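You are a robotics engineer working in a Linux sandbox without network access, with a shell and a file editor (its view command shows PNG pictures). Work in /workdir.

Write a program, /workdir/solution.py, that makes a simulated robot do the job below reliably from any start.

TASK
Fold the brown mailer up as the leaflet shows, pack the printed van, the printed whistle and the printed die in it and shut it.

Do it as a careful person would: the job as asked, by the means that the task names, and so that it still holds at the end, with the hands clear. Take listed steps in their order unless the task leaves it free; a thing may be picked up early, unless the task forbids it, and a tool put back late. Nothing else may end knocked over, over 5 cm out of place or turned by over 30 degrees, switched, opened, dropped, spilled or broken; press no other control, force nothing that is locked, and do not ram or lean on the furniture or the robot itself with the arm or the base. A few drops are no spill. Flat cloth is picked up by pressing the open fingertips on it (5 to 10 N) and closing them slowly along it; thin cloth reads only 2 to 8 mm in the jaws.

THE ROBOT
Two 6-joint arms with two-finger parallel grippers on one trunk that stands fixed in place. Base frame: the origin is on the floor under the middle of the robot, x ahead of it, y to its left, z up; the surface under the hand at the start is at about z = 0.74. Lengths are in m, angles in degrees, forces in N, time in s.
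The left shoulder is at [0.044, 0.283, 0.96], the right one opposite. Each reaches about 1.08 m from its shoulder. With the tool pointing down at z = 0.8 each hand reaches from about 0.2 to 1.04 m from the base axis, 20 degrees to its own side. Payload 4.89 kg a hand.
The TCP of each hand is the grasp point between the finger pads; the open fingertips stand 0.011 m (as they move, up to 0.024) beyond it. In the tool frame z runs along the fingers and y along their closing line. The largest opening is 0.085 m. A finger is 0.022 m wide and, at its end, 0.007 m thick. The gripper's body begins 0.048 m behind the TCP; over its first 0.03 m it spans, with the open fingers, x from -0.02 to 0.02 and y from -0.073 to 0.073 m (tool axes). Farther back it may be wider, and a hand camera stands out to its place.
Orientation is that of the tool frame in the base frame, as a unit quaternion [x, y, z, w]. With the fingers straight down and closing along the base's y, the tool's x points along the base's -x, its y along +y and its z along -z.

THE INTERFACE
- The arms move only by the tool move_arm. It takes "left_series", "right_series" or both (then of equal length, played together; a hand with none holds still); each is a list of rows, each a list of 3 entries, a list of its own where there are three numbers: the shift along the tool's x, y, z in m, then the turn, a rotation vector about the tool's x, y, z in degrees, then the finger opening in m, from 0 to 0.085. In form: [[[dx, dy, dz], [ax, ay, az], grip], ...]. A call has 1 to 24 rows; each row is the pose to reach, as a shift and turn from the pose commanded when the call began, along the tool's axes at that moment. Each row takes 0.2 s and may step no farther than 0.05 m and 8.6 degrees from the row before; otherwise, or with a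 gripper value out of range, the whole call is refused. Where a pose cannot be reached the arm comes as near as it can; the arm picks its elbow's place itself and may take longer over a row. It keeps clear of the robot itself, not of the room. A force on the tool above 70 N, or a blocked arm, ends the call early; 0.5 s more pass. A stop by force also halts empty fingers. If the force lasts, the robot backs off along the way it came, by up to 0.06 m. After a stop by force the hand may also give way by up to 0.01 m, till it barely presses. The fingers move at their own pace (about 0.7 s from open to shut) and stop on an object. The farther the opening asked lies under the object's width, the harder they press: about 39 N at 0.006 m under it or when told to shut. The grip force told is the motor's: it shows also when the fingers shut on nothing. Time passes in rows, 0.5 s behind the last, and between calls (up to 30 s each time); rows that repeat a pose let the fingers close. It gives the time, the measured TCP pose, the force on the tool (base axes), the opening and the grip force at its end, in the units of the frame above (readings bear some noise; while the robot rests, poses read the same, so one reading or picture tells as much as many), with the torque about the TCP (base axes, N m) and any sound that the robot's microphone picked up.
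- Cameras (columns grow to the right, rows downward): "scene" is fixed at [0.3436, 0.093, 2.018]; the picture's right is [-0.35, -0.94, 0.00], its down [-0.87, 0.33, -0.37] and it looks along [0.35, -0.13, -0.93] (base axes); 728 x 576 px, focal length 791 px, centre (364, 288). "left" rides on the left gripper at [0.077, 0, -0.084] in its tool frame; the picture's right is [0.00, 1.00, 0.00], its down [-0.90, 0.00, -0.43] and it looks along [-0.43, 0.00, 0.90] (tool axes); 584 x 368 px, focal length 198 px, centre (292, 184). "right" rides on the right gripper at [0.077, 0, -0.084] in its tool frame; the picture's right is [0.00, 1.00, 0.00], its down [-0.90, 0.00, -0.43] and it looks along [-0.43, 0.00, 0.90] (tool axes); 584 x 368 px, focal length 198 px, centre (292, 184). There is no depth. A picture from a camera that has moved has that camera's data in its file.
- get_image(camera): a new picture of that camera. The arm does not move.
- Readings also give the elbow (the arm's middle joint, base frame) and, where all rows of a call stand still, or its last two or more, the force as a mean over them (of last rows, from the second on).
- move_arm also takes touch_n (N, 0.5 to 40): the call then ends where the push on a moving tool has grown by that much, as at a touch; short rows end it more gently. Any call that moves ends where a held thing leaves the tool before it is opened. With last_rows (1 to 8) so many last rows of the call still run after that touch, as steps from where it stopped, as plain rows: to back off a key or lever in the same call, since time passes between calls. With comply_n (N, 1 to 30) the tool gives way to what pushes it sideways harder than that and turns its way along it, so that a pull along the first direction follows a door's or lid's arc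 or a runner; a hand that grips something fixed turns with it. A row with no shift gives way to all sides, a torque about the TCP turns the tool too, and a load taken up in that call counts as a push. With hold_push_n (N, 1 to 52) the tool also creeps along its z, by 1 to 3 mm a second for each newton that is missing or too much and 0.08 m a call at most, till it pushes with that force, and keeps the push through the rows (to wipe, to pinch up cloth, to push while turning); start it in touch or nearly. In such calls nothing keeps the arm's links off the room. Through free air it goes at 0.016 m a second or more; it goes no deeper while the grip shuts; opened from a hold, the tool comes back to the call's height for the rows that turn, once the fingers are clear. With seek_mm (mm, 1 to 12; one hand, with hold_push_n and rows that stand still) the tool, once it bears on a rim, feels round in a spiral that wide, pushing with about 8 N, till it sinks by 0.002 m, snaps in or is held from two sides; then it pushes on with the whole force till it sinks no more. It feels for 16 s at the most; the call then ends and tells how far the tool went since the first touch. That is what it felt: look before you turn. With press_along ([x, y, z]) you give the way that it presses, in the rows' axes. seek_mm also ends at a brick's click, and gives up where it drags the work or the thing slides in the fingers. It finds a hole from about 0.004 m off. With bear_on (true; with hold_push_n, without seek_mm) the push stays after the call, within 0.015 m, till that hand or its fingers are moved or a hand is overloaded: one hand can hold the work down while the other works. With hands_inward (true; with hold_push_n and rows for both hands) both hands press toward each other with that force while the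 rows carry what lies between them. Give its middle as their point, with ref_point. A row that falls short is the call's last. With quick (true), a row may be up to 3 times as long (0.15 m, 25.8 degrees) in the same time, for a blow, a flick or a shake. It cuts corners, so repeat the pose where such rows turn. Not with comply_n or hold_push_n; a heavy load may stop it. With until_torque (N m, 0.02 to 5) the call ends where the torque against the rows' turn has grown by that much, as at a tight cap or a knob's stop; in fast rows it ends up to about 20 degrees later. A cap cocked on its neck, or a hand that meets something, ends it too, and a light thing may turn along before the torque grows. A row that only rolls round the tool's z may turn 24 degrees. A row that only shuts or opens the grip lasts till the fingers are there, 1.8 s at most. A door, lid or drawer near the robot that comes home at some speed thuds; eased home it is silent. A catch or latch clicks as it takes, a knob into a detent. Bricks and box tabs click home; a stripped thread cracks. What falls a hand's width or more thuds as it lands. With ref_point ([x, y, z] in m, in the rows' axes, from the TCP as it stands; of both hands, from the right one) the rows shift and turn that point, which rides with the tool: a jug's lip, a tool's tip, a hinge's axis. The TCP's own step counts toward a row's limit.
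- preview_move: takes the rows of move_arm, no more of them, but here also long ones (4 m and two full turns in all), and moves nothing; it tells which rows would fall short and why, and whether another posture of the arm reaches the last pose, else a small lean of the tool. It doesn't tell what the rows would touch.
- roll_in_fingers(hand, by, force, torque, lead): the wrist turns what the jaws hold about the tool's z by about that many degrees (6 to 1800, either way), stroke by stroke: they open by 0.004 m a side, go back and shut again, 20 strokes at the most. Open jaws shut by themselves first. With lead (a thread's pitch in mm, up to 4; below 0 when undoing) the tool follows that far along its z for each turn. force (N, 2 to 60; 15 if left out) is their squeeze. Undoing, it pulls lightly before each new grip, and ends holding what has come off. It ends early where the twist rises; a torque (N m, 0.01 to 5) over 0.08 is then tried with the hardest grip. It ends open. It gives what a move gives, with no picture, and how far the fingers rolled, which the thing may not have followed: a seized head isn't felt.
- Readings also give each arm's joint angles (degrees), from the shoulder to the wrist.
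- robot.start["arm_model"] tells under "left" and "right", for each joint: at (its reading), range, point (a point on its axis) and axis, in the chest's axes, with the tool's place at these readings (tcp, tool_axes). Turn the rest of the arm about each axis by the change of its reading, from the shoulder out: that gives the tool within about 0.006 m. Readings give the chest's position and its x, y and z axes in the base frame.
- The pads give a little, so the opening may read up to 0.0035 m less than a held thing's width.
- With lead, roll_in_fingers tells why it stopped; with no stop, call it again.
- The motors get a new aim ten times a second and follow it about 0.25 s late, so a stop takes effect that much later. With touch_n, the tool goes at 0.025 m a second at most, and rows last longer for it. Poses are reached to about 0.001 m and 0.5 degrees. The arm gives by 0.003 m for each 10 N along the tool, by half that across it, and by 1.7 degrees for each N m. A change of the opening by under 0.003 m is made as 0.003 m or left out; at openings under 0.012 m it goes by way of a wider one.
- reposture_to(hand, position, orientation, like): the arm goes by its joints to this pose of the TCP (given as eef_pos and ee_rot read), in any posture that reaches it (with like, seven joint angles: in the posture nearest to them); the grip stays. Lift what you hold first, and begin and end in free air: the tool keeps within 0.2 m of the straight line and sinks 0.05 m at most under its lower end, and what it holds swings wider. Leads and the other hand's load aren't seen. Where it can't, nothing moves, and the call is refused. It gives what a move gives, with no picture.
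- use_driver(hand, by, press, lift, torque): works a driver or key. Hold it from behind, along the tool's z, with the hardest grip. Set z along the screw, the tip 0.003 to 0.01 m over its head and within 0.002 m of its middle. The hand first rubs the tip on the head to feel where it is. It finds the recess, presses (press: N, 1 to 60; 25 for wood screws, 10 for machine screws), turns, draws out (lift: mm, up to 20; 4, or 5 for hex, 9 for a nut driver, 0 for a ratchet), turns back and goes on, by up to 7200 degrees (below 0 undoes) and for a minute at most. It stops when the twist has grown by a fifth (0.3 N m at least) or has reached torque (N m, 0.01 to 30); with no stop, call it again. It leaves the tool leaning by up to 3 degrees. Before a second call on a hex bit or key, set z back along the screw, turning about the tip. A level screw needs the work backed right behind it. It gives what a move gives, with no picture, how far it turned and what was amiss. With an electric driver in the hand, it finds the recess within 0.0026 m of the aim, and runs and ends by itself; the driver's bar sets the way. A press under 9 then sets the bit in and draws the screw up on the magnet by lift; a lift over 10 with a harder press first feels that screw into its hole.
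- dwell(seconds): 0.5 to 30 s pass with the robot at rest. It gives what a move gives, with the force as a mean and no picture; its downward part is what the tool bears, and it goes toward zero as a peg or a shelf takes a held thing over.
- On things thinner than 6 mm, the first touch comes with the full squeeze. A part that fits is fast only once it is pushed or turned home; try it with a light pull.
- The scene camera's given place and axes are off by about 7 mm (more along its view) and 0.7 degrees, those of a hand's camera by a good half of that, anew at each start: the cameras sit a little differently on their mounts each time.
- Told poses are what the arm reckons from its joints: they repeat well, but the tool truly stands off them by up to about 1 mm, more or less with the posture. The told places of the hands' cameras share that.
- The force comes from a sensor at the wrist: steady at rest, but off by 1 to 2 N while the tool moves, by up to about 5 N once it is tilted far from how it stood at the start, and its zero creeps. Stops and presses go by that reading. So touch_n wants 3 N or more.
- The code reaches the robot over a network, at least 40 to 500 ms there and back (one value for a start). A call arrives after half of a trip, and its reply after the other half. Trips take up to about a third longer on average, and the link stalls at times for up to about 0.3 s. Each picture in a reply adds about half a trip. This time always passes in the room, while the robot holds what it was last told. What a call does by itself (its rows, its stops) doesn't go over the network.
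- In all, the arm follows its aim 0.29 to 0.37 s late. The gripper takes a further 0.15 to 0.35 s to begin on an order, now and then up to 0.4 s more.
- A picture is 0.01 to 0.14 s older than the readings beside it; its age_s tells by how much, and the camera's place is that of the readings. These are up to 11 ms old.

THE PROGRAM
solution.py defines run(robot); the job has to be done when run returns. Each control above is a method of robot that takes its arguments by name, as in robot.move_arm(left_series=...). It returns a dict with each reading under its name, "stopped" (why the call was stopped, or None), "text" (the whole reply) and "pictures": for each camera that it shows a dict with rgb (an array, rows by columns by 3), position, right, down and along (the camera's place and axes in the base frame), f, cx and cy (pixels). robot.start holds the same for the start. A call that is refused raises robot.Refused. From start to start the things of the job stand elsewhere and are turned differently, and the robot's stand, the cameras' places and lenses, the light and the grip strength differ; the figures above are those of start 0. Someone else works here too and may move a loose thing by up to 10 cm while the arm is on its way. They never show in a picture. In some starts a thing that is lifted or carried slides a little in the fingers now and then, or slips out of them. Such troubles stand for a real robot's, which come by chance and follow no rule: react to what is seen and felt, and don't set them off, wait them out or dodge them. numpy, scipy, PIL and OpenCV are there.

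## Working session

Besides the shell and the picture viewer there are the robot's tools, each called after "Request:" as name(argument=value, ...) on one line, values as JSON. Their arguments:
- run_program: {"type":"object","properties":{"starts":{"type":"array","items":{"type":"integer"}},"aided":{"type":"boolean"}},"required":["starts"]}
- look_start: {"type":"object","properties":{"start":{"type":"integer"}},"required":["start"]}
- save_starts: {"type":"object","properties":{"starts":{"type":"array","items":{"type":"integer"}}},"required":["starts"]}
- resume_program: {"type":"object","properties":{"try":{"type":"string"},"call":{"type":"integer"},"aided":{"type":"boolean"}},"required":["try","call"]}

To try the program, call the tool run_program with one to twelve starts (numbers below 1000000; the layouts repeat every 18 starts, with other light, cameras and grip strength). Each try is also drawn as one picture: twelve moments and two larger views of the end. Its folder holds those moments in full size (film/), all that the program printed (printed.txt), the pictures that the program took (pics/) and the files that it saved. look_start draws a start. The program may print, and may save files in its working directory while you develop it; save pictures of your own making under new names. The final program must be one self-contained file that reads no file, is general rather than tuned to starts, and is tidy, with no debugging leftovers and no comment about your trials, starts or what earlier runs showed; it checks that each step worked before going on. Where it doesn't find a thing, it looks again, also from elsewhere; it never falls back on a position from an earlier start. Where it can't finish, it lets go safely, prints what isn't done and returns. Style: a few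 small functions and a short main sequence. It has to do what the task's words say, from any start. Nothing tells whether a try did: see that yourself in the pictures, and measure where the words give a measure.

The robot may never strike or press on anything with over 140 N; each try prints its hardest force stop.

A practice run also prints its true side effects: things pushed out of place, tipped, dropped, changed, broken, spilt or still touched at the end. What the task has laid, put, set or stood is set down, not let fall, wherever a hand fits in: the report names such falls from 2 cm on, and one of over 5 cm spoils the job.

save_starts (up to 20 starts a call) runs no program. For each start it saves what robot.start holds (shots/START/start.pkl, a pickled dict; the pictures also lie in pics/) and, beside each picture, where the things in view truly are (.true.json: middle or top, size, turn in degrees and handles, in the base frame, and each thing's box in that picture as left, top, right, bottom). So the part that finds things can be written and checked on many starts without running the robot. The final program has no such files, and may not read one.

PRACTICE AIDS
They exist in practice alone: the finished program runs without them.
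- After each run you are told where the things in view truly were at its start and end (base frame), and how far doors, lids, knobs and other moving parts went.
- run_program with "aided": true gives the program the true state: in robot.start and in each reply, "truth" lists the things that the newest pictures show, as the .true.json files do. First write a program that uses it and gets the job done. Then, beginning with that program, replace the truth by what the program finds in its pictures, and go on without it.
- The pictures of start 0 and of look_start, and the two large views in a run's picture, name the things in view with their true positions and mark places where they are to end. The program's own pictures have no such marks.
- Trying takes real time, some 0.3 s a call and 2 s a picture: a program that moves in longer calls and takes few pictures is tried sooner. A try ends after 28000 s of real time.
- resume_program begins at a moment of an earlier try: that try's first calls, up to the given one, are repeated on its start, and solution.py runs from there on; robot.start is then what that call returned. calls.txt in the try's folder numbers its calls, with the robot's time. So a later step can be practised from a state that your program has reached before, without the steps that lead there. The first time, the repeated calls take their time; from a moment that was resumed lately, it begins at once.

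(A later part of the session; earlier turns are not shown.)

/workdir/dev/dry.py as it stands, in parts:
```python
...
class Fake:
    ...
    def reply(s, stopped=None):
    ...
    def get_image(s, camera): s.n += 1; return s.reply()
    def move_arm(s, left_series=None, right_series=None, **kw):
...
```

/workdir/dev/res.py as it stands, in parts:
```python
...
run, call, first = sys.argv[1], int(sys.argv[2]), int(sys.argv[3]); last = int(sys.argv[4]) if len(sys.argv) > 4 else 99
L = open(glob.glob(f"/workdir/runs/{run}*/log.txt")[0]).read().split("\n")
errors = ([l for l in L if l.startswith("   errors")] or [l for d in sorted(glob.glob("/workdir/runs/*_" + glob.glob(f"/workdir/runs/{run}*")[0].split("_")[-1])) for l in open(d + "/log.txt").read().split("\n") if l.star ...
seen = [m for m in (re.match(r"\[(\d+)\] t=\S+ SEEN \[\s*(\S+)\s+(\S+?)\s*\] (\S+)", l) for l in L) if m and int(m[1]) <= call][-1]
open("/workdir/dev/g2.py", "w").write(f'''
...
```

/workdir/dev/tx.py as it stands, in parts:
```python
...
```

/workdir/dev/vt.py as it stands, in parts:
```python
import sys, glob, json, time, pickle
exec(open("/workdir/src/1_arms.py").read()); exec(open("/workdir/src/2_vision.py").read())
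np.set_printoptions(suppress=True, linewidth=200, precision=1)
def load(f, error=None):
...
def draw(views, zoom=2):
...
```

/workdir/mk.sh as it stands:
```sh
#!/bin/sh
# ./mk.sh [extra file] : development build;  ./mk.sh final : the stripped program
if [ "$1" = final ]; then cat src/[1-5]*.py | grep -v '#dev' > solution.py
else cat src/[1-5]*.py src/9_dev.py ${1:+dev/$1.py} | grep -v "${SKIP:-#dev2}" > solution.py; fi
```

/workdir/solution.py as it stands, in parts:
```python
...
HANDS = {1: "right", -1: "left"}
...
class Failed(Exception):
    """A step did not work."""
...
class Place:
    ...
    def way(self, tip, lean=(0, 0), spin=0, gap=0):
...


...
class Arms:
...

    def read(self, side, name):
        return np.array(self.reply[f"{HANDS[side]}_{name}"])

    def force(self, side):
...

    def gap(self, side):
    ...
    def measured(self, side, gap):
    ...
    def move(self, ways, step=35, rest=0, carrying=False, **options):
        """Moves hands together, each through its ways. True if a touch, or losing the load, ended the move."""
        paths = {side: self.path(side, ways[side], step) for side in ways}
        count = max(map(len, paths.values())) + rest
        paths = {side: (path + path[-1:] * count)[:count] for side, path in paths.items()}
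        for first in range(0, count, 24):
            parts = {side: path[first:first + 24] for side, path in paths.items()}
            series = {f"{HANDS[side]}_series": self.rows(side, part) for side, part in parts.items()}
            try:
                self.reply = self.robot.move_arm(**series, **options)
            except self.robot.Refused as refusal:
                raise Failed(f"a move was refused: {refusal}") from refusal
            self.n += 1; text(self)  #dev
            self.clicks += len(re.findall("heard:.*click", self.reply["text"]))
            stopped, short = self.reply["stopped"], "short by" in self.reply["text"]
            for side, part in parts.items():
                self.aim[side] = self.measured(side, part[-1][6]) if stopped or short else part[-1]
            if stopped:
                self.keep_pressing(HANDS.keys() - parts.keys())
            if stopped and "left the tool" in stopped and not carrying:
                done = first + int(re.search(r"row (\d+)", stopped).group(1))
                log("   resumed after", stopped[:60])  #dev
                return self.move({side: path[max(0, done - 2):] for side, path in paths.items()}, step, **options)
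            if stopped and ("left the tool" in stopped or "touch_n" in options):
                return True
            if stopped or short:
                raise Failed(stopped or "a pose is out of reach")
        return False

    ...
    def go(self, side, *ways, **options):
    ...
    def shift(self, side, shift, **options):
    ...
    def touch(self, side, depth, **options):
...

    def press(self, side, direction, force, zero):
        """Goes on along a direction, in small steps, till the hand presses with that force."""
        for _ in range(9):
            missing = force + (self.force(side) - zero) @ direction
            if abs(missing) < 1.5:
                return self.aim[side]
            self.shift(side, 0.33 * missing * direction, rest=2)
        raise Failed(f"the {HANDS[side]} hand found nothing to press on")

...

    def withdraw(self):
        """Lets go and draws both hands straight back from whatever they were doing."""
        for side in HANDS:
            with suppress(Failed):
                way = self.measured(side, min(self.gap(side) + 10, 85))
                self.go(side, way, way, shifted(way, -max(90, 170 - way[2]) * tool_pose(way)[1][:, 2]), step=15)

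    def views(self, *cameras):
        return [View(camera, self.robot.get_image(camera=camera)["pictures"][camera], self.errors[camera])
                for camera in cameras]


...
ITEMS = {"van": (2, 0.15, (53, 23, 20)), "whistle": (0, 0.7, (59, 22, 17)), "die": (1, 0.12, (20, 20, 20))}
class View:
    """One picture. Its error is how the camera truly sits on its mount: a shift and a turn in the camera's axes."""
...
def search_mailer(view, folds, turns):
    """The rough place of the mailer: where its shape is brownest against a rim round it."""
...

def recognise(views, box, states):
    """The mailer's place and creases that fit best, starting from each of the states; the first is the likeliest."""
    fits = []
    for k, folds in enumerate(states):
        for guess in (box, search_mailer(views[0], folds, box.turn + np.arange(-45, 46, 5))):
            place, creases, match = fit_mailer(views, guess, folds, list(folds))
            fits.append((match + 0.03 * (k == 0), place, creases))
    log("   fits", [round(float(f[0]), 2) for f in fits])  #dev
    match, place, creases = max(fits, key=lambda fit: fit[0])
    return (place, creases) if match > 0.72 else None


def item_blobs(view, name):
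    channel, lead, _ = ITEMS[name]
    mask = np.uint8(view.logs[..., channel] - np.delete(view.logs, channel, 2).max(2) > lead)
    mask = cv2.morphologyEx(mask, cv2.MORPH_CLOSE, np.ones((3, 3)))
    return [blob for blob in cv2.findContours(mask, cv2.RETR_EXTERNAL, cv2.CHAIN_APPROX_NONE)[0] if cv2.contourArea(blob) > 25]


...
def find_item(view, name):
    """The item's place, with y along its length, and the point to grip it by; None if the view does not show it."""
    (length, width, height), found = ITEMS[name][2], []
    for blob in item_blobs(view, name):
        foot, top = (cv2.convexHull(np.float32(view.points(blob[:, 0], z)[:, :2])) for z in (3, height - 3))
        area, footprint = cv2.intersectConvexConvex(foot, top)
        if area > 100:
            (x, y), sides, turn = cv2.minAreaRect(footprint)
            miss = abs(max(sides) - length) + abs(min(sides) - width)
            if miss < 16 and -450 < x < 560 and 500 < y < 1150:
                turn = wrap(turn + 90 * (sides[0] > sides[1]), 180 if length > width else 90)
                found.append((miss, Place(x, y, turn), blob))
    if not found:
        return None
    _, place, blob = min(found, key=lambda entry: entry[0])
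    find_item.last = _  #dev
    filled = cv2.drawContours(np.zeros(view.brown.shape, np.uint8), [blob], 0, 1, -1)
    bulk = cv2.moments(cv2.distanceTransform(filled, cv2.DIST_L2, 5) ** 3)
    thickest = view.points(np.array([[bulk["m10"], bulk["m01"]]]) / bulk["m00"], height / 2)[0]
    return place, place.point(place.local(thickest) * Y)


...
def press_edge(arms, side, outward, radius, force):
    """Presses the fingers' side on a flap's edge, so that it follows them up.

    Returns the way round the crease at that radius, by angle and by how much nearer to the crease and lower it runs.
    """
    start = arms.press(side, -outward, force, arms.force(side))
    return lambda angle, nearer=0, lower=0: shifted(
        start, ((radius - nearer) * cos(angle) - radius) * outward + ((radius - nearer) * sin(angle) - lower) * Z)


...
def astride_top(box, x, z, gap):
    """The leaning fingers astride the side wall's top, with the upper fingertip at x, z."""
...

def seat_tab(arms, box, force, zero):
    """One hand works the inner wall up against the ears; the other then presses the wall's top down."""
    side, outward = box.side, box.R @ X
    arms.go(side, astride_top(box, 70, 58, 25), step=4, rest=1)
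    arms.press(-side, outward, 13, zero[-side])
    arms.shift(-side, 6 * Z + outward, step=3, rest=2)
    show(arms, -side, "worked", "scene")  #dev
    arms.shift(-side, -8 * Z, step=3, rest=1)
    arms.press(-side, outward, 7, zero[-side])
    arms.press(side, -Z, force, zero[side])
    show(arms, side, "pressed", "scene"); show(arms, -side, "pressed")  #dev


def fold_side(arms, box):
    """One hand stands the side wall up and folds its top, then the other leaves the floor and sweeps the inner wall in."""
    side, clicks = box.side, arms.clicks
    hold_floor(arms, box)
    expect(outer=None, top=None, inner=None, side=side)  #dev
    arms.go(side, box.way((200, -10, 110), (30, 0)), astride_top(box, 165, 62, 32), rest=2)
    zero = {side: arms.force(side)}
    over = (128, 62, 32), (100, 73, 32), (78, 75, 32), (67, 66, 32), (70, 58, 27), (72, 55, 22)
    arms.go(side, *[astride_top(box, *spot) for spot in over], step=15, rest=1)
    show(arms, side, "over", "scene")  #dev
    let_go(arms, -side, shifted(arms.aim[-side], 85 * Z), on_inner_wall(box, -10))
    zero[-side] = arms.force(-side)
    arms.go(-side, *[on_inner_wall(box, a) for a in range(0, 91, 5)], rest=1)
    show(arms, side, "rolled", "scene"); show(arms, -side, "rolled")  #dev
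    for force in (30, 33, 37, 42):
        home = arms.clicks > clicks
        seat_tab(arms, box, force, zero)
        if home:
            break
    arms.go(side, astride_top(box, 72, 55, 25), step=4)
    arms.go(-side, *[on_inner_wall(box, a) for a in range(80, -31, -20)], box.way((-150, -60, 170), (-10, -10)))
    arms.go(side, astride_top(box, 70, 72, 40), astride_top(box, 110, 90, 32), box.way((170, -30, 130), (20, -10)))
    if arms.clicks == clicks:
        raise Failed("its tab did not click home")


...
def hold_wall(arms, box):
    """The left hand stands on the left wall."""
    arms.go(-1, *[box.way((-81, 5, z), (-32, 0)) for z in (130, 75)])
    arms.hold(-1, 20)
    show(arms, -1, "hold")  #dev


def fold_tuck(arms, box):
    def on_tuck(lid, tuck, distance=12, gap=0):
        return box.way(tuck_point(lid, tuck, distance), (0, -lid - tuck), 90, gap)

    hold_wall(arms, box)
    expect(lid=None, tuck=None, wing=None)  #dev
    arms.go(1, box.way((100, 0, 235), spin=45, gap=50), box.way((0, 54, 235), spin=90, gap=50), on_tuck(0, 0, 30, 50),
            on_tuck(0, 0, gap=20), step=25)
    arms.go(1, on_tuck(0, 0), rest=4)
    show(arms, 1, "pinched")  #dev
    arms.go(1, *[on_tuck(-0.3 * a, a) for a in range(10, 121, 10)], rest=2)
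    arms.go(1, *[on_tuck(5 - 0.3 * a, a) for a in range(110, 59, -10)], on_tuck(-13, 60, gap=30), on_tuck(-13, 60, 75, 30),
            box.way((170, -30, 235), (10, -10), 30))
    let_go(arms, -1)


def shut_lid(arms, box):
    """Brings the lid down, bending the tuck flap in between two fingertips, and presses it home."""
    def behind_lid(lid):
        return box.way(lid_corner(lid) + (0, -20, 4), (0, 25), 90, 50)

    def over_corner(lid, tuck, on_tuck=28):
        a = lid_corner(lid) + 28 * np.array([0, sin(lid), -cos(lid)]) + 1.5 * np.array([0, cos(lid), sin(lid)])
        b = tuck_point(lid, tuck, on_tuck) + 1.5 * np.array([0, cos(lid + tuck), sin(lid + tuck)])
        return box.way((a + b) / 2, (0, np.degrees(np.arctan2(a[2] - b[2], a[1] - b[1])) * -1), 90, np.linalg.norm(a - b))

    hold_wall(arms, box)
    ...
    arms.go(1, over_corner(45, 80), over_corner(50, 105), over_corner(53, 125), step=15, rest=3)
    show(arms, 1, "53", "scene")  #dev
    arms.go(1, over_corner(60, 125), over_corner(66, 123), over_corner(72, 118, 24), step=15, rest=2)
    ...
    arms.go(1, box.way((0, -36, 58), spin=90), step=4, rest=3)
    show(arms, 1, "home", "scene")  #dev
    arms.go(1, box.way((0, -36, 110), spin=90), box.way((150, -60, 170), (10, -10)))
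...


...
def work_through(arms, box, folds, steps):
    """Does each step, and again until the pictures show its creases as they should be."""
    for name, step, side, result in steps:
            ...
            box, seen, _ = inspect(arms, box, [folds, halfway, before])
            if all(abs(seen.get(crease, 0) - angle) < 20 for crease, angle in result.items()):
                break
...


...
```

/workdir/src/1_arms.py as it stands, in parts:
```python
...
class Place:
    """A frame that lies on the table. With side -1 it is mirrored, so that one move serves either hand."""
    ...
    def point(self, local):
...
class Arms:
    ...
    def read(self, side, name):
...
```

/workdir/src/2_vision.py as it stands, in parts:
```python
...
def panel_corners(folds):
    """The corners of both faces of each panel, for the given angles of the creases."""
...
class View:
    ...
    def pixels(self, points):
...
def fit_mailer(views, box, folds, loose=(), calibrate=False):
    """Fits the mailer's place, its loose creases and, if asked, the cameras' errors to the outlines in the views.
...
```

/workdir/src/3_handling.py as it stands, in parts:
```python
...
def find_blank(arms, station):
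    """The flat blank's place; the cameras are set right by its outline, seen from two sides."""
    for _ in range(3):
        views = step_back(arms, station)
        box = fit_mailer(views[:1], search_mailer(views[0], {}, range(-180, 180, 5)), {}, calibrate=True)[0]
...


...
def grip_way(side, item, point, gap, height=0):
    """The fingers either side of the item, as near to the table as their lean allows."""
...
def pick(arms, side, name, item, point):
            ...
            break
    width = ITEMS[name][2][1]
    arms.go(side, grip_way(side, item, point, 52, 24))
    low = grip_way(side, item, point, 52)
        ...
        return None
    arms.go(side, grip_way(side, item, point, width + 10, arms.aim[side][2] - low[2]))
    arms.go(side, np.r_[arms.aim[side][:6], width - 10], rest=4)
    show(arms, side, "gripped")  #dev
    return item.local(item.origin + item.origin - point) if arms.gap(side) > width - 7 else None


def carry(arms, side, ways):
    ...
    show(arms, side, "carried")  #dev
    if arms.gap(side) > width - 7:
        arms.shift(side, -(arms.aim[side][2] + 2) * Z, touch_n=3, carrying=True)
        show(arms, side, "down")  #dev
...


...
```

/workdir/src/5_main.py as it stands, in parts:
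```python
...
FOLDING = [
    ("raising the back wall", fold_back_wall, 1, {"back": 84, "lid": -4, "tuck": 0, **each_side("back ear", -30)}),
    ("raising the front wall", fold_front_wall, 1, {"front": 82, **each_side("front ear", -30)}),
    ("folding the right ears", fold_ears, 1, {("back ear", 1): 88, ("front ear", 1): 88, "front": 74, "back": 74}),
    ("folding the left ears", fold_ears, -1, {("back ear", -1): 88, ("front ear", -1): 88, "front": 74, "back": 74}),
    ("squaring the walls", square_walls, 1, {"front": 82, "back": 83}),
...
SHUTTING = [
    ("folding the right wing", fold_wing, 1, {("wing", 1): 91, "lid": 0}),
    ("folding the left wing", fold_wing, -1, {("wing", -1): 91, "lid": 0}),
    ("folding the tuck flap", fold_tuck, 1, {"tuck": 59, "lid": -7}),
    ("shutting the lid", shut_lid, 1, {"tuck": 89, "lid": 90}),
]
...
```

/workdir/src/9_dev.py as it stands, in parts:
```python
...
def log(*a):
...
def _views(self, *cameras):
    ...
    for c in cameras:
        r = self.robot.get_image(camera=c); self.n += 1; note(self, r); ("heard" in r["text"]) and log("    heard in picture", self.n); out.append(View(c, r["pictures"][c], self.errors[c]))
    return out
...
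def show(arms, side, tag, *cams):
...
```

```bash
cd /workdir; cut -c1-200 runs/057_start115/log.txt | sed -n '45,112p'; python dev/tx.py 057_start115 88 106 right
```

```text
     true  | 19 698 1 tilt 0
   errors {'scene': [-0.87, 2.17, 11.47, -0.33, -0.35, 0.01], 'left': [1.66, -0.37, 0.46, 0.12, -0.42, -0.03], 'right': [-0.12, -1.42, 3.03, 0.08, 0.33, -0.45]}
== raising the back wall
[82] hold l [ 35. 670.  11. -19. -54.] e=[ 0.  -0.3  9.9] F=[-2. -0. 20.] w=0.0 
[89] raised r [ 45. 942.  89.  -0. -22.] e=[ 0.3  0.4 -0.1] F=[-1.  0. -0.] w=0.0 
       | 20 698 1 tilt 0
[93] up r [ 48. 744. 105.   0.  -0.] e=[-0.1  1.3  0.5] F=[0. 0. 0.] w=0.0 
       | 20 698 1 tilt 0
[95] root r [ 47. 825.   3.   0.  -0.] e=[-0.2  1.3  2. ] F=[ 1. -0.  6.] w=0.0 
       | 20 698 1 tilt 0
TROUBLE 105 the right hand found nothing to press on
   fits [0.62, 0.63, 0.73, 0.73, 0.92, 0.92]
[112] t=203.8 SEEN [ 17.9 695.6] 0.7 m=1.00 
     true  | 18 696 1 tilt 0
== raising the back wall
[117] hold l [ 34. 668.  11. -20. -53.] e=[ 0.  -0.4  9.7] F=[-3. -1. 20.] w=0.0 
[124] raised r [ 45. 943.  91.   0. -22.] e=[0.8 2.7 2.6] F=[-0.  8.  3.] w=0.0 
      bw=4 l=26 tf=9 | 18 696 1 tilt 0
[128] up r [ 48. 741. 107.  -0.   0.] e=[ 0.7 -0.3  1.6] F=[0. 1. 2.] w=0.0 
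      bw=1 l=116 tf=38 | 19 695 0 tilt 0
[130] root r [ 47. 822.   1.  -0.   0.] e=[ 0.8 -0.3  0.2] F=[0. 0. 1.] w=0.0 
      l=107 tf=26 | 19 695 0 tilt 0
[136] 90 r [ 48. 757.  43.  -0.   0.] e=[1.3 1.6 0.7] F=[1. 5. 2.] w=0.0 
      bw=94 l=53 tf=24 | 19 695 0 tilt 0
[138] top r [ 49. 708.  18.  10.  -1.] e=[ 1.2  5.9 14. ] F=[ 2.  9. 28.] w=0.0 
      bw=162 l=-38 rbe=-79 tf=18 | 19 695 0 tilt 0
   fits [0.85, 0.92, 0.65, 0.66, 0.57, 0.57]
[146] t=276.3 SEEN [ 18.6 695.1] 0.1 m=1.00 b=86 l=-1 t=17 rbe=-41 lbe=-43
     true bw=162? l=-38? rbe=-79? tf=19 | 19 695 0 tilt 0
== raising the front wall
[151] hold l [ 19. 716.   4. -26.  -8.] e=[0.1 0.4 9.8] F=[-2. -3. 20.] w=0.0 
[153] top r [ 44. 686.  20.  20. -30.] e=[-0.  -2.2  8.2] F=[-0. -8. 16.] w=0.0 
      bw=86 fw=160 lbe=-40 lfe=-72 l=-3 rbe=-40 rfe=-72 tf=19? | 19 697 1 tilt 0
   fits [0.86, 0.87, 0.64, 0.78, 0.63, 0.63]
[160] t=306.1 SEEN [ 18.8 697. ] 0.6 m=1.00 b=86 l=-3 t=-26 rbe=-41 lbe=-42 f=87 rfe=-36 lfe=-37
     true bw=86? fw=160? lbe=-40 lfe=-35 l=-3? rbe=-40? rfe=-35 tf=19? | 19 696 1 tilt 0
== folding the right ears
[165] hold l [ -1. 692.   5. -14.   0.] e=[-0.1  0.1  6.8] F=[-2. -3. 15.] w=0.0 
[169] top r [ 67. 734.  16.  13. -28.] e=[ 0.3 -0.1  0.8] F=[-0. -1. -0.] w=0.0 
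      bw=80 fw=84 lbe=-40 lfe=-35 l=-3 rbe=170 rfe=-35 tf=19? | 19 696 1 tilt 0
[175] top r [ 67. 662.  16.  11.  12.] e=[-0.2 -0.2  1.1] F=[0. 1. 0.] w=0.0 
      bw=80 fw=75 lbe=-40 lfe=-35 l=-3 rbe=91 rfe=166 tf=19? | 19 696 0 tilt 0
   fits [0.87, 0.87, 0.87, 0.87, 0.85, 0.85]
[183] t=363.1 SEEN [ 18.7 697.2] 0.5 m=1.00 b=81 l=-4 t=20 rbe=31 lbe=-42 f=78 rfe=25 lfe=-36
     true bw=80? fw=75? lbe=-40? lfe=-35 l=-3? rbe=91 rfe=91 tf=19? | 19 696 1 tilt 0
== folding the right ears
[188] hold l [ -1. 692.   5. -14.  -0.] e=[ 0.  -0.2  6.9] F=[-2. -3. 15.] w=0.0 
[192] top r [ 66. 734.  15.  13. -28.] e=[-0.6 -0.5  0.3] F=[ 0. -1.  0.] w=0.0 
      bw=80 fw=76 lbe=-40 lfe=-35 l=-3 rbe=169 rfe=91 tf=19? | 19 697 0 tilt 0
[198] top r [ 67. 661.  16.  11.  12.] e=[ 0.3 -0.6  0.8] F=[ 0.  1. -0.] w=0.0 
      bw=80 fw=74 lbe=-40 lfe=-35 l=-3 rbe=96 rfe=167 tf=19? | 19 697 0 tilt 0
   fits [0.87, 0.87, 0.86, 0.86, 0.84, 0.8]
[206] t=421.1 SEEN [ 19. 698.] 0.5 m=1.00 b=81 l=-4 t=-12 rbe=101 lbe=-41 f=77 rfe=88 lfe=-36
     true bw=80? fw=74? lbe=-40? lfe=-35 l=-3? rbe=96 rfe=96 tf=19? | 19 697 0 tilt 0
== folding the left ears
[211] hold r [ 39. 693.   5.  14.   0.] e=[0.  0.2 6.9] F=[ 1. -4. 15.] w=0.0 
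[215] top l [-30. 734.  15. -12. -28.] e=[-0.6 -0.4  0.2] F=[-2. -1. -1.] w=0.0 
      bw=70 fw=74 lbe=164 lfe=-35 l=-3 rbe=96 rfe=96 tf=19? | 20 697 1 tilt 0
[221] top l [-29. 661.  16. -11.  11.] e=[-0.4 -0.5  0.6] F=[-1.  1.  1.] w=0.0 
      bw=70 fw=75 lbe=88 lfe=167 l=-3 rbe=96 rfe=96 tf=19? | 20 697 0 tilt 0
   fits [0.91, 0.91, 0.84, 0.85, 0.82, 0.82]
[229] t=478.8 SEEN [ 19.4 698.3] 0.3 m=1.00 b=72 l=-5 t=21 rbe=101 lbe=92 f=77 rfe=88 lfe=88
     true bw=70? fw=75? lbe=88 lfe=92 l=-3? rbe=96? rfe=96 tf=19? | 20 697 0 tilt 0
== squaring the walls
[235] hold l [  9. 692.   4. -14.  -0.] e=[ 0.2 -0.1  8.8] F=[-3. -2. 19.] w=0.0 
   fits [0.93, 0.93, 0.9, 0.9, 0.87, 0.87]
[243] t=511.7 SEEN [ 19.5 698.9] 0.5 m=1.00 b=84 l=-11 t=20 rbe=101 lbe=91 f=88 rfe=88 lfe=92
     true bw=70? fw=75? lbe=88 lfe=92 l=-3? rbe=96? rfe=96 tf=19? | 20 697 0 tilt 0
88 t=158.4 | r [ 44.  970.3   5.5] F[-2.   6.8  1.1] w0
89 t=162.0 | r [ 44.8 942.2  88.7] F[-0.6  0.2 -0.3] w0
91 t=165.1 | r [ 43.8 970.7  12.6] F[-0.4  0.3  0.1] w0
92 t=170.8 | r [ 47.4 781.1 128.3] F[-0.1  0.4  0.1] w0
93 t=172.0 | r [ 48.2 744.2 105.5] F[0.1 0.4 0.3] w0
95 t=175.9 | r [ 46.6 825.2   2.6] F[ 1.  -0.5  5.7] w0
97 t=177.5 | r [ 46.6 822.7   2.8] F[-0.7  2.   4. ] w0
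98 t=178.8 | r [ 46.9 820.5   2.7] F[0.2 2.4 4.6] w0
99 t=180.2 | r [ 46.8 818.4   2.8] F[-0.1  2.7  4.9] w0
100 t=181.6 | r [ 46.8 816.3   2.9] F[-0.1  3.1  4.8] w0
101 t=183.0 | r [ 47.  814.3   2.8] F[0.1 2.9 4.6] w0
102 t=184.4 | r [ 46.9 812.1   2.6] F[-0.1  2.7  4.6] w0
103 t=185.8 | r [ 47.1 809.4   2.7] F[0.1 2.2 3.8] w0
104 t=187.2 | r [ 47.5 807.4   2.7] F[-0.2  2.8  4.7] w0
105 t=188.6 | r [ 47.5 805.    2.7] F[-0.   2.8  4.7] w0
106 t=192.1 | r [ 48.5 805.3 169.9] F[-0.2 -0.1 -0.4] w10
```

```bash
cd /workdir; cat dev/hyp.py; nproc; grep -h -A1 -B0 "fits" runs/057*/log.txt | grep fits | head -80 | cut -c9- | paste - - - | cut -c1-200
```

```text
exec(open('/workdir/dev/vt.py').read())
for f in ('3_handling','4_folding','5_main'): exec(open(f'/workdir/src/{f}.py').read())
E={'scene': [0.74, 0.32, 10.55, 0.69, 0.28, 0.19], 'left': [0.37, 3.24, 0.79, -0.35, -0.15, 0.6], 'right': [-1.5, -1.4, 2.79, -0.17, -0.02, 0.28]}
def views(d,n): return [load(f'{d}/pics/{n+k:03d}_{c}.png', np.array(E[c])) for k,c in enumerate(('scene','left','right'))]
states=[{}]
for s in FOLDING+SHUTTING: states.append({**states[-1],**s[3]})
def half(a,b): return {k:(a.get(k,0)+b[k])/2 for k in b}
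def test(d,n,k,box):
    vs=views(d,n); row=[]; t=time.time()
    for name,f in (('-1',states[k-1]),('-h',half(states[k-1],states[k])),('0',states[k]))+((('+h',half(states[k],states[k+1])),('+1',states[k+1])) if k+1<len(states) else ()):
        b,seen,m=fit_mailer(vs,box,f,list(f)); row.append(f"{name}:{m:.2f}/{max([abs(seen[q]-f[q]) for q in f]+[0]):.0f}")
    print(n,k,*row,f"{(time.time()-t)/len(row):.1f}s")
if __name__=='__main__':
    for n,k in ((136,1),(152,2),(179,3),(204,4),(219,5),(254,5),(292,6)): test('runs/039_start7',n,k,Place(22,699,1))
    fs=sorted(int(f.split('/')[-1][:3]) for f in glob.glob('runs/047_start7/pics/*_scene.png') if glob.glob(f[:-13]+f"{int(f[-13:-10])+2:03d}_right.png") and glob.glob(f[:-13]+f"{int(f[-13:-10])+1:03d}_left.png")); print(fs)
    for n,k,b in zip([fs[0]]+fs[-4:],(7,8,9,10,10),((21,702,2),(21,703,2),(21,705,2),(29,711,3),(35,711,3))): test('runs/047_start7',n,k,Place(*b))
2
[0.89, 0.89, 0.64, 0.64, 0.53, 0.53]	[0.93, 0.92, 0.71, 0.71, 0.66, 0.66]	[0.9, 0.9, 0.84, 0.84, 0.82, 0.79]
[0.89, 0.89, 0.82, 0.86, 0.8, 0.8]	[0.92, 0.92, 0.89, 0.89, 0.89, 0.89]	[0.86, 0.86, 0.81, 0.82, 0.72, 0.72]
[0.9, 0.91, 0.88, 0.88, 0.69, 0.75]	[0.86, 0.86, 0.76, 0.77, 0.7, 0.7]	[0.87, 0.87, 0.84, 0.85, 0.67, 0.67]
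[0.88, 0.88]	[0.89, 0.88]	[0.88, 0.88]
[0.91, 0.91]	[0.9, 0.9, 0.86, 0.87, 0.81, 0.81]	[0.93, 0.93, 0.9, 0.9, 0.82, 0.81]
[0.34, 0.25, 0.3, 0.23, 0.32, 0.22]	[0.37, 0.26, 0.32, 0.2, 0.3, 0.23]	[0.29, 0.21, 0.29, 0.16, 0.25, 0.21]
[0.88, 0.88, 0.65, 0.65, 0.57, 0.56]	[0.91, 0.91, 0.69, 0.7, 0.66, 0.66]	[0.91, 0.91, 0.84, 0.85, 0.8, 0.8]
[0.9, 0.9, 0.83, 0.86, 0.81, 0.81]	[0.92, 0.91, 0.88, 0.89, 0.88, 0.88]	[0.86, 0.86, 0.78, 0.77, 0.71, 0.71]
[0.9, 0.89, 0.87, 0.8, 0.77, 0.71]	[0.9, 0.89, 0.86, 0.86, 0.7, 0.7]	[0.88, 0.87, 0.85, 0.87, 0.68, 0.67]
[0.86, 0.86]	[0.88, 0.88]	[0.87, 0.87]
[0.87, 0.86]	[0.87, 0.87]	[0.88, 0.88]
[0.87, 0.86]	[0.88, 0.87]	[0.88, 0.88]
[0.62, 0.63, 0.73, 0.73, 0.92, 0.92]	[0.85, 0.92, 0.65, 0.66, 0.57, 0.57]	[0.86, 0.87, 0.64, 0.78, 0.63, 0.63]
[0.87, 0.87, 0.87, 0.87, 0.85, 0.85]	[0.87, 0.87, 0.86, 0.86, 0.84, 0.8]	[0.91, 0.91, 0.84, 0.85, 0.82, 0.82]
[0.93, 0.93, 0.9, 0.9, 0.87, 0.87]	[0.89, 0.89, 0.8, 0.83, 0.72, 0.72]	[0.9, 0.9, 0.81, 0.8, 0.6, 0.64]
[0.88, 0.89, 0.78, 0.78, 0.69, 0.7]	[0.91, 0.89, 0.85, 0.87, 0.71, 0.7]	[0.88, 0.85]
[0.9, 0.9]	[0.89, 0.89]	[0.89, 0.89]
[0.92, 0.92, 0.88, 0.88, 0.83, 0.83]	[0.93, 0.93, 0.9, 0.9, 0.83, 0.84]	[0.88, 0.9, 0.81, 0.83, 0.79, 0.82]
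[0.97, 0.98, 0.78, 0.88, 0.7, 0.71]	[0.88, 0.88, 0.66, 0.66, 0.58, 0.58]	[0.92, 0.92, 0.72, 0.72, 0.66, 0.66]
[0.91, 0.91, 0.84, 0.85, 0.79, 0.79]	[0.89, 0.89, 0.82, 0.86, 0.8, 0.8]	[0.9, 0.9, 0.87, 0.87, 0.87, 0.87]
[0.85, 0.86, 0.77, 0.77, 0.69, 0.69]	[0.9, 0.9, 0.87, 0.86, 0.72, 0.67]	[0.89, 0.9, 0.8, 0.86, 0.73, 0.73]
[0.89, 0.89, 0.86, 0.87, 0.74, 0.72]	[0.89, 0.88]	[0.89, 0.89]
[0.9, 0.9]	[0.88, 0.88]	[0.92, 0.93, 0.88, 0.88, 0.83, 0.83]
[0.92, 0.92, 0.9, 0.89, 0.81, 0.81]	[0.33, 0.22, 0.25, 0.2, 0.27, 0.22]	[0.32, 0.24, 0.28, 0.2, 0.3, 0.21]
[0.33, 0.21, 0.3, 0.19, 0.31, 0.16]		
```

```bash
cd /workdir; cat > dev/hyp2.py <<'E'
exec(open('/workdir/dev/vt.py').read())
for f in ('3_handling','4_folding','5_main'): exec(open(f'/workdir/src/{f}.py').read())
steps=FOLDING+SHUTTING; states=[{}]
for s in steps: states.append({**states[-1],**s[3]})
def half(a,b): return {k:(a.get(k,0)+b[k])/2 for k in b}
def cover(view,box,folds):
    c=np.zeros(view.brown.shape,np.uint8)
    for p in panel_corners(folds): cv2.fillConvexPoly(c,cv2.convexHull(np.int32(view.pixels(box.point(p))*8)),1,shift=3)
    return c>0
def cases(run):
    d=glob.glob(f'/workdir/runs/{run}')[0]; L=open(d+'/log.txt').read().split('\n')
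    E=eval([l for l in L if l.startswith('   errors')][-1][10:])
    ns=sorted(int(f.split('/')[-1][:3]) for f in glob.glob(d+'/pics/*_scene.png') if glob.glob(f[:-13]+f"{int(f[-13:-10])+2:03d}_right.png") and glob.glob(f[:-13]+f"{int(f[-13:-10])+1:03d}_left.png"))
    start=next(i for i,l in enumerate(L) if l.startswith('== ')); nb=sum(1 for l in L[:start] if 'SEEN' in l)
    ev=[]; k=None
    for i,l in enumerate(L[start:]):
        if l.startswith('== '): k=[s[0] for s in steps].index(l[3:])+1; new=True
        if l.startswith('   fits'):
            m=re.match(r"\[(\d+)\] t=\S+ SEEN \[\s*(\S+)\s+(\S+?)\s*\] (\S+)",L[start+i+1]); ev.append((k,new,m and Place(*map(float,m.groups()[1:])))); new=False
    extra=int(any('FAILED' in l for l in L)); ns=ns[len(ns)-len(ev)-extra:len(ns)-extra]
    for n,(k,new,box) in zip(ns,ev):
        if new and box: yield n,k,box,[load(f'{d}/pics/{n+j:03d}_{c}.png',np.array(E[c])) for j,c in enumerate(('scene','left','right'))]
if __name__=='__main__':
  for run in sys.argv[1:]:
    for n,k,box,vs in cases(run):
        hy=[('-1',states[k-1]),('-h',half(states[k-1],states[k])),('0',states[k])]+([('+h',half(states[k],states[k+1])),('+1',states[k+1])] if k+1<len(states) else [])
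        c0=[cover(v,box,states[k]) for v in vs]; mid=[(np.median(v.brown[c]),np.median(v.brown[~c&(cv2.dilate(np.uint8(c),np.ones((31,31)))>0)])) for v,c in zip(vs,c0)]
        ex=[np.clip((v.brown-o)/(i-o)-0.5,-0.5,0.5) for v,(i,o) in zip(vs,mid)]; row=[]; res=[]
        for name,f in hy:
            b,seen,m=fit_mailer(vs,box,f,list(f)); r=sum(e[cover(v,b,seen)].sum() for v,e in zip(vs,ex))
            st=steps[k-1 if name[0]!='+' else k][3]; res.append((name,m,r,max(abs(seen.get(q,0)-a) for q,a in st.items())))
        print(run[-3:],steps[k-1][0][-18:].ljust(18),*[f"{nm}:{100*(m-res[2][1]):+.0f}/{r-res[2][2]:+.0f}/{dv:.0f}".ljust(16) for nm,m,r,dv in res],flush=True)
E
(python dev/hyp2.py 057_start115 057_start110 > /tmp/h1.txt 2>&1 &) ; python dev/hyp2.py 057_start113 057_start117 > /tmp/h2.txt 2>&1; sleep 20; cat /tmp/h1.txt /tmp/h2.txt | sort -k2,5 -s
```

```text
115 ding the left ears -1:-5/-712/115   -h:-2/-442/62    0:+0/+0/5        +h:+1/-1/11      +1:+0/-2/11     
110 ding the left ears -1:-6/-522/132   -h:-1/-17/54     0:+0/+0/5        +h:-5/-480/13    +1:-5/-481/13   
113 ding the left ears -1:-6/-739/115   -h:-3/-317/59    0:+0/+0/5        +h:+0/+0/11      +1:-5/-372/11   
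117 ding the left ears -1:-5/-520/132   -h:+0/-7/52      0:+0/+0/6        +h:+0/-5/11      +1:-4/-66/11    
115 ding the left wing -1:-6/-1163/91   -h:-0/+6/5       0:+0/+0/5        +h:-0/+11/50     +1:-6/-788/14   
117 ding the left wing -1:-8/-1088/91   -h:+0/-1/5       0:+0/+0/5        +h:-1/-10/58     +1:-7/-621/7    
115 ding the tuck flap -1:-4/-2788/39   -h:-3/-1912/24   0:+0/+0/1        +h:-18/-6831/42  +1:-7/-9026/12  
115 he right wall over -1:-27/-4207/90  -h:-7/-1077/49   0:+0/+0/9        +h:-1/+4/44      +1:-16/-2398/30 
110 he right wall over -1:-19/-2120/90  -h:-1/-6/42      0:+0/+0/9        +h:-1/+5/46      +1:-15/-2862/16 
113 he right wall over -1:-18/-2078/90  -h:-1/+217/11    0:+0/+0/9        +h:+1/+7/44      +1:-10/-184/45  
117 he right wall over -1:-15/-1658/91  -h:-1/-5/46      0:+0/+0/9        +h:-0/+7/44      +1:-14/-2459/6  
115 ing the front wall -1:-21/-8375/82  -h:-6/-569/6     0:+0/+0/7        +h:-8/-459/89    +1:-8/-619/12   
110 ing the front wall -1:-23/-7385/82  -h:-17/-3153/44  0:+0/+0/5        +h:-7/-536/76    +1:-9/-686/13   
113 ing the front wall -1:-22/-7394/82  -h:-19/-3236/42  0:+0/+0/8        +h:-5/-484/85    +1:-5/-638/14   
117 ing the front wall -1:-23/-6743/82  -h:-17/-2967/38  0:+0/+0/8        +h:-3/-306/129   +1:-7/-718/14   
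115 ing the right ears -1:+1/+519/135   -h:+3/+823/63    0:+0/+0/8        +h:-6/-827/58    +1:-5/-781/7    
115 ing the right ears -1:+0/+469/135   -h:+4/+814/62    0:+0/+0/13       +h:-7/-833/58    +1:-6/-810/7    
110 ing the right ears -1:-5/-421/144   -h:-1/-8/58      0:+0/+0/7        +h:-6/-745/70    +1:-6/-751/7    
113 ing the right ears -1:-8/-586/136   -h:-3/-148/71    0:+0/+0/8        +h:-8/-922/69    +1:-8/-1001/8   
117 ing the right ears -1:-8/-674/135   -h:-3/-57/55     0:+0/+0/7        +h:-6/-728/72    +1:-6/-726/8    
115 ing the right wall -1:-14/-3013/44  -h:-3/-108/4     0:+0/+0/4        +h:-15/-4061/41  +1:-10/-4997/15 
110 ing the right wall -1:-10/-2657/44  -h:-2/-219/11    0:+0/+0/5        +h:-7/-4152/43   +1:-7/-4151/8   
113 ing the right wall -1:-11/-2202/44  -h:-4/-1390/84   0:+0/+0/5        +h:-9/-2458/50   +1:-7/-4598/12  
117 ing the right wall -1:-13/-2561/44  -h:-5/-407/17    0:+0/+0/10       +h:-10/-3782/44  +1:-9/-3792/9   
115 ing the right wing -1:-7/-1128/91   -h:-2/-107/13    0:+0/+0/5        +h:-1/-4/89      +1:-4/-320/19   
110 ing the right wing -1:-6/-880/91    -h:-2/-197/33    0:+0/+0/2        +h:-0/+10/91     +1:-4/-453/31   
117 ing the right wing -1:-7/-866/91    -h:-2/-234/32    0:+0/+0/6        +h:-6/-332/51    +1:-4/-48/28    
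115 shutting the lid   -1:-24/-9386/77  -h:-14/-1876/40  0:+0/+0/3       
115 sing the back wall -1:+31/+15095/84 -h:+13/+11729/83 0:+0/+0/17       +h:-3/+107/87    +1:-18/-8405/28 
115 sing the back wall -1:-24/-10350/84 -h:-16/-6899/52  0:+0/+0/30       +h:-2/-30/87     +1:-18/-7866/28 
110 sing the back wall -1:-32/-8810/84  -h:-21/-5380/44  0:+0/+0/14       +h:-0/-26/87     +1:-20/-7230/30 
113 sing the back wall -1:-28/-9874/84  -h:-19/-5049/34  0:+0/+0/19       +h:-3/-6/86      +1:-21/-7311/29 
117 sing the back wall -1:-26/-8275/84  -h:-19/-4529/38  0:+0/+0/13       +h:-5/-25/87     +1:-20/-6660/32 
115 sing the left wall -1:-15/-3863/44  -h:-1/+3/3       0:+0/+0/4        +h:-12/-3530/45  +1:-6/-4825/7   
110 sing the left wall -1:-13/-3052/44  -h:-7/-1831/84   0:+0/+0/7        +h:-6/-4107/40   +1:-4/-4125/9   
113 sing the left wall -1:-17/-4749/44  -h:-1/+10/6      0:+0/+0/6        +h:-12/-3979/42  +1:-9/-4071/15  
117 sing the left wall -1:-13/-3274/44  -h:+0/-5/6       0:+0/+0/6        +h:-13/-2224/46  +1:-7/-3987/10  
117 squaring the walls -1:+0/+0/6       -h:-0/+1/6       0:+0/+0/6        +h:+0/+0/44      +1:-16/-2968/32 
113 squaring the walls -1:+0/+5/6       -h:-0/-0/6       0:+0/+0/6        +h:-8/-504/46    +1:-14/-1805/13 
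110 squaring the walls -1:-0/-1/5       -h:-0/+3/5       0:+0/+0/5        +h:+0/-5/45      +1:-15/-873/41  
115 squaring the walls -1:-3/-137/7     -h:+0/-10/7      0:+0/+0/7        +h:-0/-21/45     +1:-13/-2652/96 
115 the left wall over -1:-18/-4259/90  -h:-2/-25/46     0:+0/+0/6        +h:-3/-541/41    +1:-5/-477/19   
110 the left wall over -1:-18/-3685/90  -h:+0/+5/30      0:+0/+0/6        +h:-5/-370/52    +1:-6/-308/18   
113 the left wall over -1:-18/-4019/90  -h:-1/+26/38     0:+0/+0/7        +h:-1/+10/89     +1:-5/-71/24    
117 the left wall over -1:-15/-4004/90  -h:+1/+3/31      0:+0/+0/5        +h:-6/-393/31    +1:-6/-244/7    
```

```bash
cd /workdir; cat > /tmp/e.py <<'E'
__name__='x'
exec(open('/workdir/dev/hyp2.py').read())
for n,k,box,vs in cases('057_start115'):
    if k==3:
        rows=[]
        for f in (states[3],half(states[2],states[3])):
            b,seen,m=fit_mailer(vs,box,f,list(f)); print(n,m,{q:round(a) for q,a in seen.items()})
            ims=draw(vs,1.5); rows.append(np.hstack([ims[0][250:800,250:850],ims[1][:550,150:750],ims[2][:550,150:750]]))
        cv2.imwrite('/workdir/v/e.png',np.vstack(rows)); break
E
python /tmp/e.py
```

```text
211 0.8361075544174136 {'back': 81, 'lid': -4, 'tuck': -12, ('back ear', 1): 96, ('back ear', -1): -42, 'front': 78, ('front ear', 1): 88, ('front ear', -1): -37}
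211 0.8658536585365854 {'back': 81, 'lid': -4, 'tuck': 20, ('back ear', 1): 33, ('back ear', -1): -42, 'front': 78, ('front ear', 1): 25, ('front ear', -1): -37}
```

View /workdir/v/e.png

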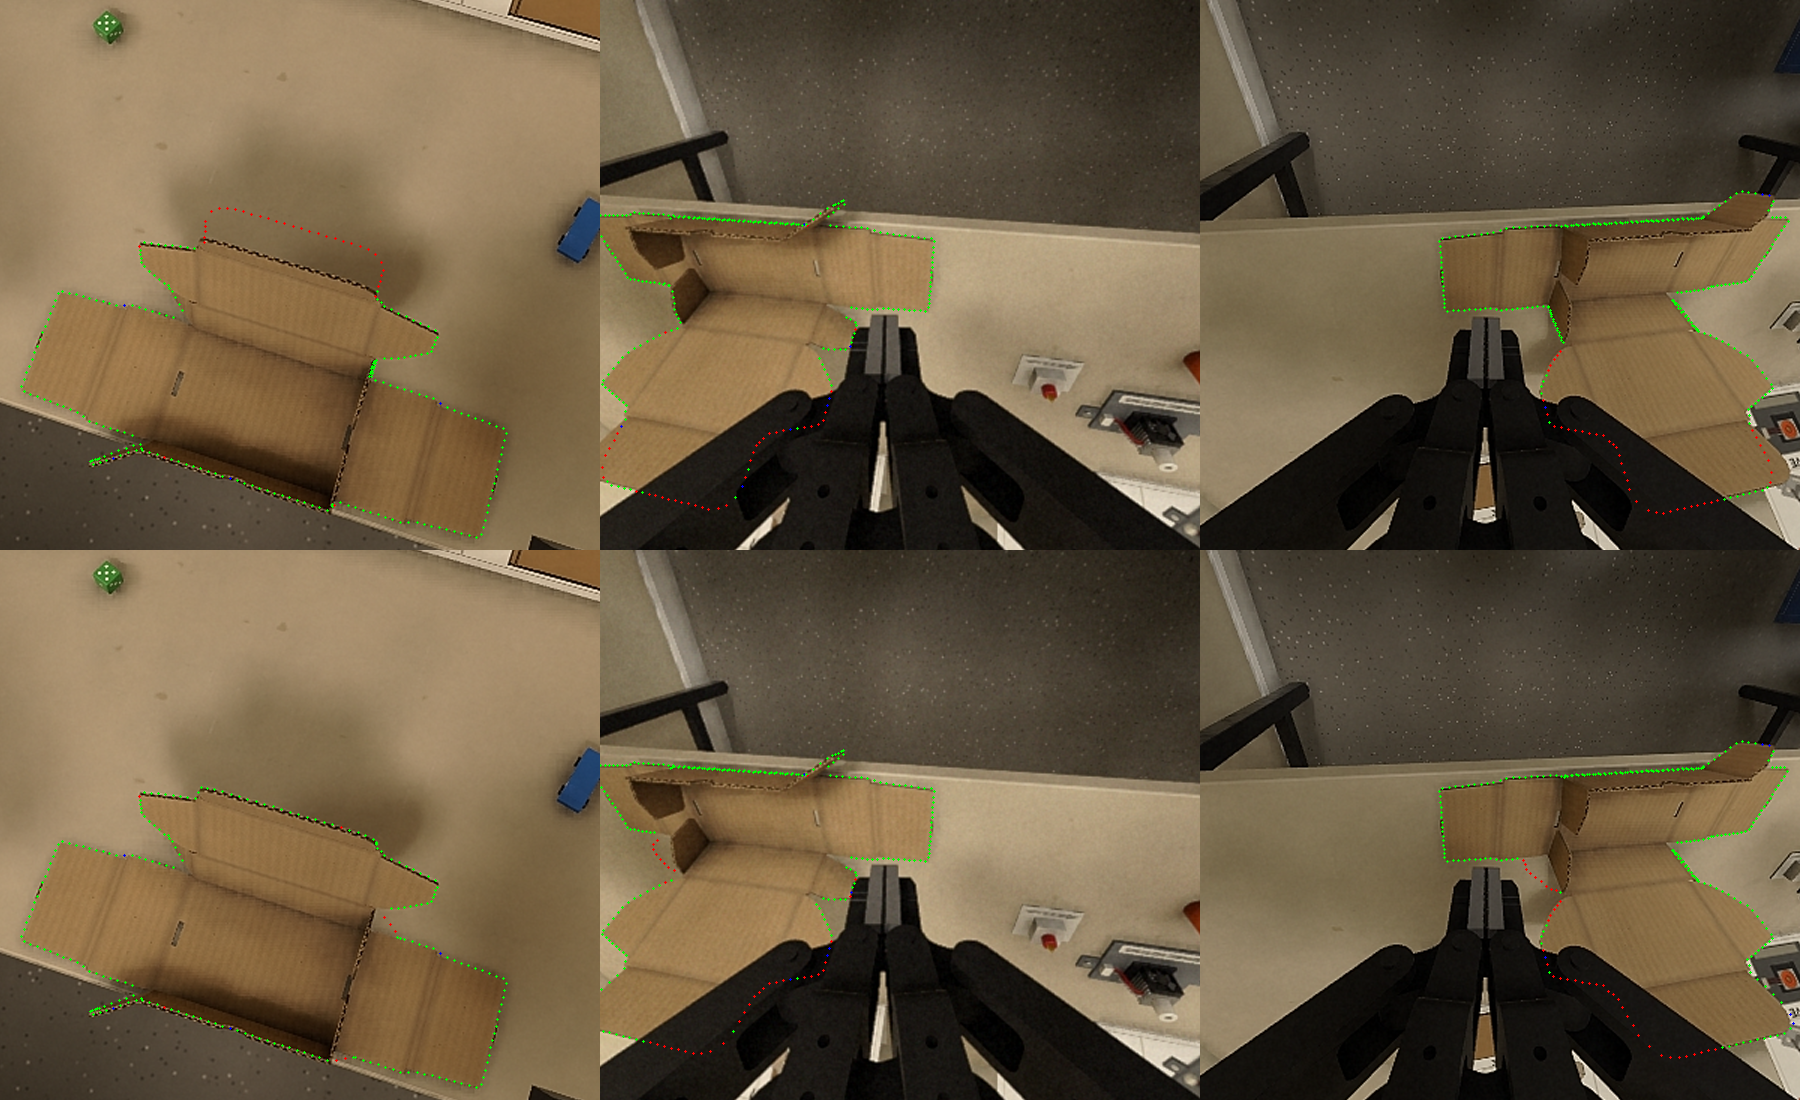

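```bash
cd /workdir; cp -r src /tmp/src_bak_057; python - <<'E'
import re
def sub(f,a,b):
    s=open(f).read(); assert s.count(a)==1,(f,a,s.count(a)); open(f,'w').write(s.replace(a,b))
A,V,H,F,M=[f'src/{n}.py' for n in ('1_arms','2_vision','3_handling','4_folding','5_main')]
s=open(A).read(); a=s.index('    def press('); b=s.index('    def withdraw(')
open(A,'w').write(s[:a]+'''    def press(self, side, direction, force, zero, reach=20):
        """Goes on along a direction, in small steps, till the hand presses with that force. False if it never does."""
        start = self.aim[side]
        for _ in range(20):
            missing = force + (self.force(side) - zero) @ direction
            log("   missing", round(missing, 1), np.round(self.force(side) - zero, 1), np.round(self.measured(side, 0)[:3], 1))  #dev2
            if abs(missing) < 1.5 or (self.aim[side] - start)[:3] @ direction > reach:
                break
            self.shift(side, 0.33 * missing * direction, rest=2)
        return missing < 3

    def hold(self, side, force):
        """Bears down on what lies under the fingertips, till the hand is moved again."""
        zero = self.force(side)
        self.touch(side, 25)
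        if not self.press(side, -Z, force, zero):
            raise Failed(f"the {HANDS[side]} hand got no hold")

'''+s[b:])
sub(A,'''            self.clicks += len(re.findall("heard:.*click", self.reply["text"]))
''','')
sub(A,'self.reply = self.robot.move_arm(**series, **options)','self.reply = self.listen(self.robot.move_arm(**series, **options))')
sub(A,'''    def read(self, side, name):''','''    def listen(self, reply):
        self.clicks += len(re.findall("heard:.*click", reply["text"]))
        return reply

    def read(self, side, name):''')
sub(A,'''        return [View(camera, self.robot.get_image(camera=camera)["pictures"][camera], self.errors[camera])
''','''        return [View(camera, self.listen(self.robot.get_image(camera=camera))["pictures"][camera], self.errors[camera])
''')
sub('src/9_dev.py','r = self.robot.get_image(camera=c);','r = self.listen(self.robot.get_image(camera=c));')
sub(F,'''    start = arms.press(side, -outward, force, arms.force(side))
''','''    if not arms.press(side, -outward, force, arms.force(side), 28):
        raise Failed("the flap's edge was not felt")
    start = arms.aim[side]
''')
s=open(F).read(); a=s.index('def seat_tab('); b=s.index('def fold_side(')
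open(F,'w').write(s[:a]+'''def seat_tab(arms, box, force, zero):
    """One hand works the inner wall up against the ears; the other then presses the wall's top down."""
    side, outward = box.side, box.R @ X
    arms.go(side, astride_top(box, 70, 58, 25), step=4, rest=1)
    arms.press(-side, outward, force, zero[-side], 30)
    arms.shift(-side, 6 * Z, step=3, rest=2)
    arms.press(-side, outward, force, zero[-side])
    show(arms, -side, "worked", "scene")  #dev
    arms.shift(-side, -6 * Z, step=3, rest=1)
    arms.press(-side, outward, 8, zero[-side])
    arms.press(side, -Z, 26, zero[side])
    show(arms, side, "pressed", "scene"); show(arms, -side, "pressed")  #dev


'''+s[b:])
sub(F,'for force in (30, 33, 37, 42):','for force in (13, 14, 16, 18, 18):')
sub(F,'''    if arms.clicks == clicks:
        raise Failed("its tab did not click home")
''','')
sub(F,'box.way((-81, 5, z), (-32, 0)) for z in (130, 75)','box.way((-86, 5, z), (-12, 0), -90) for z in (130, 75)')
sub(F,'''    show(arms, 1, "pinched")  #dev
    arms.go(1, *[on_tuck(-0.3''','''    show(arms, 1, "pinched"); show(arms, -1, "holding")  #dev
    if arms.force(-1)[2] < 10:
        raise Failed("the left hand has lost its hold")
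    arms.go(1, *[on_tuck(-0.3''')
sub(F,'''range(10, 121, 10)], rest=2)
''','''range(10, 121, 10)], rest=2)
    show(arms, 1, "bent", "scene"); show(arms, -1, "holding")  #dev
''')
sub(F,'''    show(arms, 1, "53", "scene")  #dev''','''    show(arms, 1, "53", "scene"); show(arms, -1, "holding")  #dev''')
sub(F,'''    show(arms, 1, "home", "scene")  #dev''','''    show(arms, 1, "home", "scene"); show(arms, -1, "holding")  #dev''')
sub(V,'''            miss = abs(max(sides) - length) + abs(min(sides) - width)
            if miss < 16 and -450 < x < 560 and 500 < y < 1150:''','''            miss = abs(max(sides) - length) / 2 + abs(min(sides) - width)
            if miss < 16 and -450 < x < 560 and 580 < y < 1150:''')
s=open(V).read(); a=s.index('def recognise('); b=s.index('def item_blobs(')
open(V,'w').write(s[:a]+'''def recognise(views, box, states):
    """The mailer's place and creases that fit best, starting from each of the states; the first is the likeliest."""
    def fit(guess, folds, favour):
        place, creases, match = fit_mailer(views, guess, folds, list(folds))
        return match + favour, place, creases

    fits = [fit(guess, folds, 0.03 * (folds is states[0])) for folds in states
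            for guess in (box, search_mailer(views[0], folds, box.turn + np.arange(-45, 46, 5)))]
    _, place, creases = max(fits, key=lambda entry: entry[0])
    telling = {name: angle for name, angle in states[0].items() if angle != states[-1].get(name)}
    fits.append(fit(place, {**creases, **telling}, 0.03))
    log("   fits", [round(float(f[0]), 2) for f in fits])  #dev
    match, place, creases = max(fits, key=lambda entry: entry[0])
    return (place, creases) if match > 0.72 else None


'''+s[b:])
sub(H,'''    width = ITEMS[name][2][1]
''','')
sub(H,'grip_way(side, item, point, width + 10, arms.aim[side][2] - low[2])','grip_way(side, item, point, 33, arms.aim[side][2] - low[2])')
sub(H,'np.r_[arms.aim[side][:6], width - 10]','np.r_[arms.aim[side][:6], 9]')
sub(H,'if arms.gap(side) > width - 7 else None','if arms.gap(side) > 13 else None')
sub(H,'''    if arms.gap(side) > width - 7:
''','''    if arms.gap(side) > 13:
''')
sub(M,'''        for _ in range(3):
            log("==", name)''','''        clicks = arms.clicks
        for _ in range(4):
            log("==", name)''')
sub(M,'''            if all(abs(seen.get(crease, 0) - angle) < 20 for crease, angle in result.items()):''','''            latched = step is not fold_side or arms.clicks > clicks
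            if latched and all(abs(seen.get(crease, 0) - angle) < 20 for crease, angle in result.items()):''')
sub(M,'''"""Does each step, and again until the pictures show its creases as they should be."""''','''"""Does each step, and again until the pictures show its creases as they should be and its tab has clicked."""''')
E
./mk.sh; python -c "import ast;ast.parse(open('solution.py').read())"; sed -n '/^def carry/,/^def put/p' src/3_handling.py
```

```text
def carry(arms, side, ways):
    """Carries what the hand holds through the ways and sets it down where they end, or where the hand is stopped."""
    grip, width = arms.aim[side][6], arms.gap(side)
    with suppress(Failed):
        arms.go(side, shifted(arms.aim[side], 42 * Z), *[np.r_[way[:6], grip] for way in ways], carrying=True, rest=1)
    show(arms, side, "carried")  #dev
    if arms.gap(side) > 13:
        arms.shift(side, -(arms.aim[side][2] + 2) * Z, touch_n=3, carrying=True)
        show(arms, side, "down")  #dev
        arms.go(side, np.r_[shifted(arms.aim[side], 0.5 * Z)[:6], width + 9], rest=3)


def put(arms, name, found, route):
```

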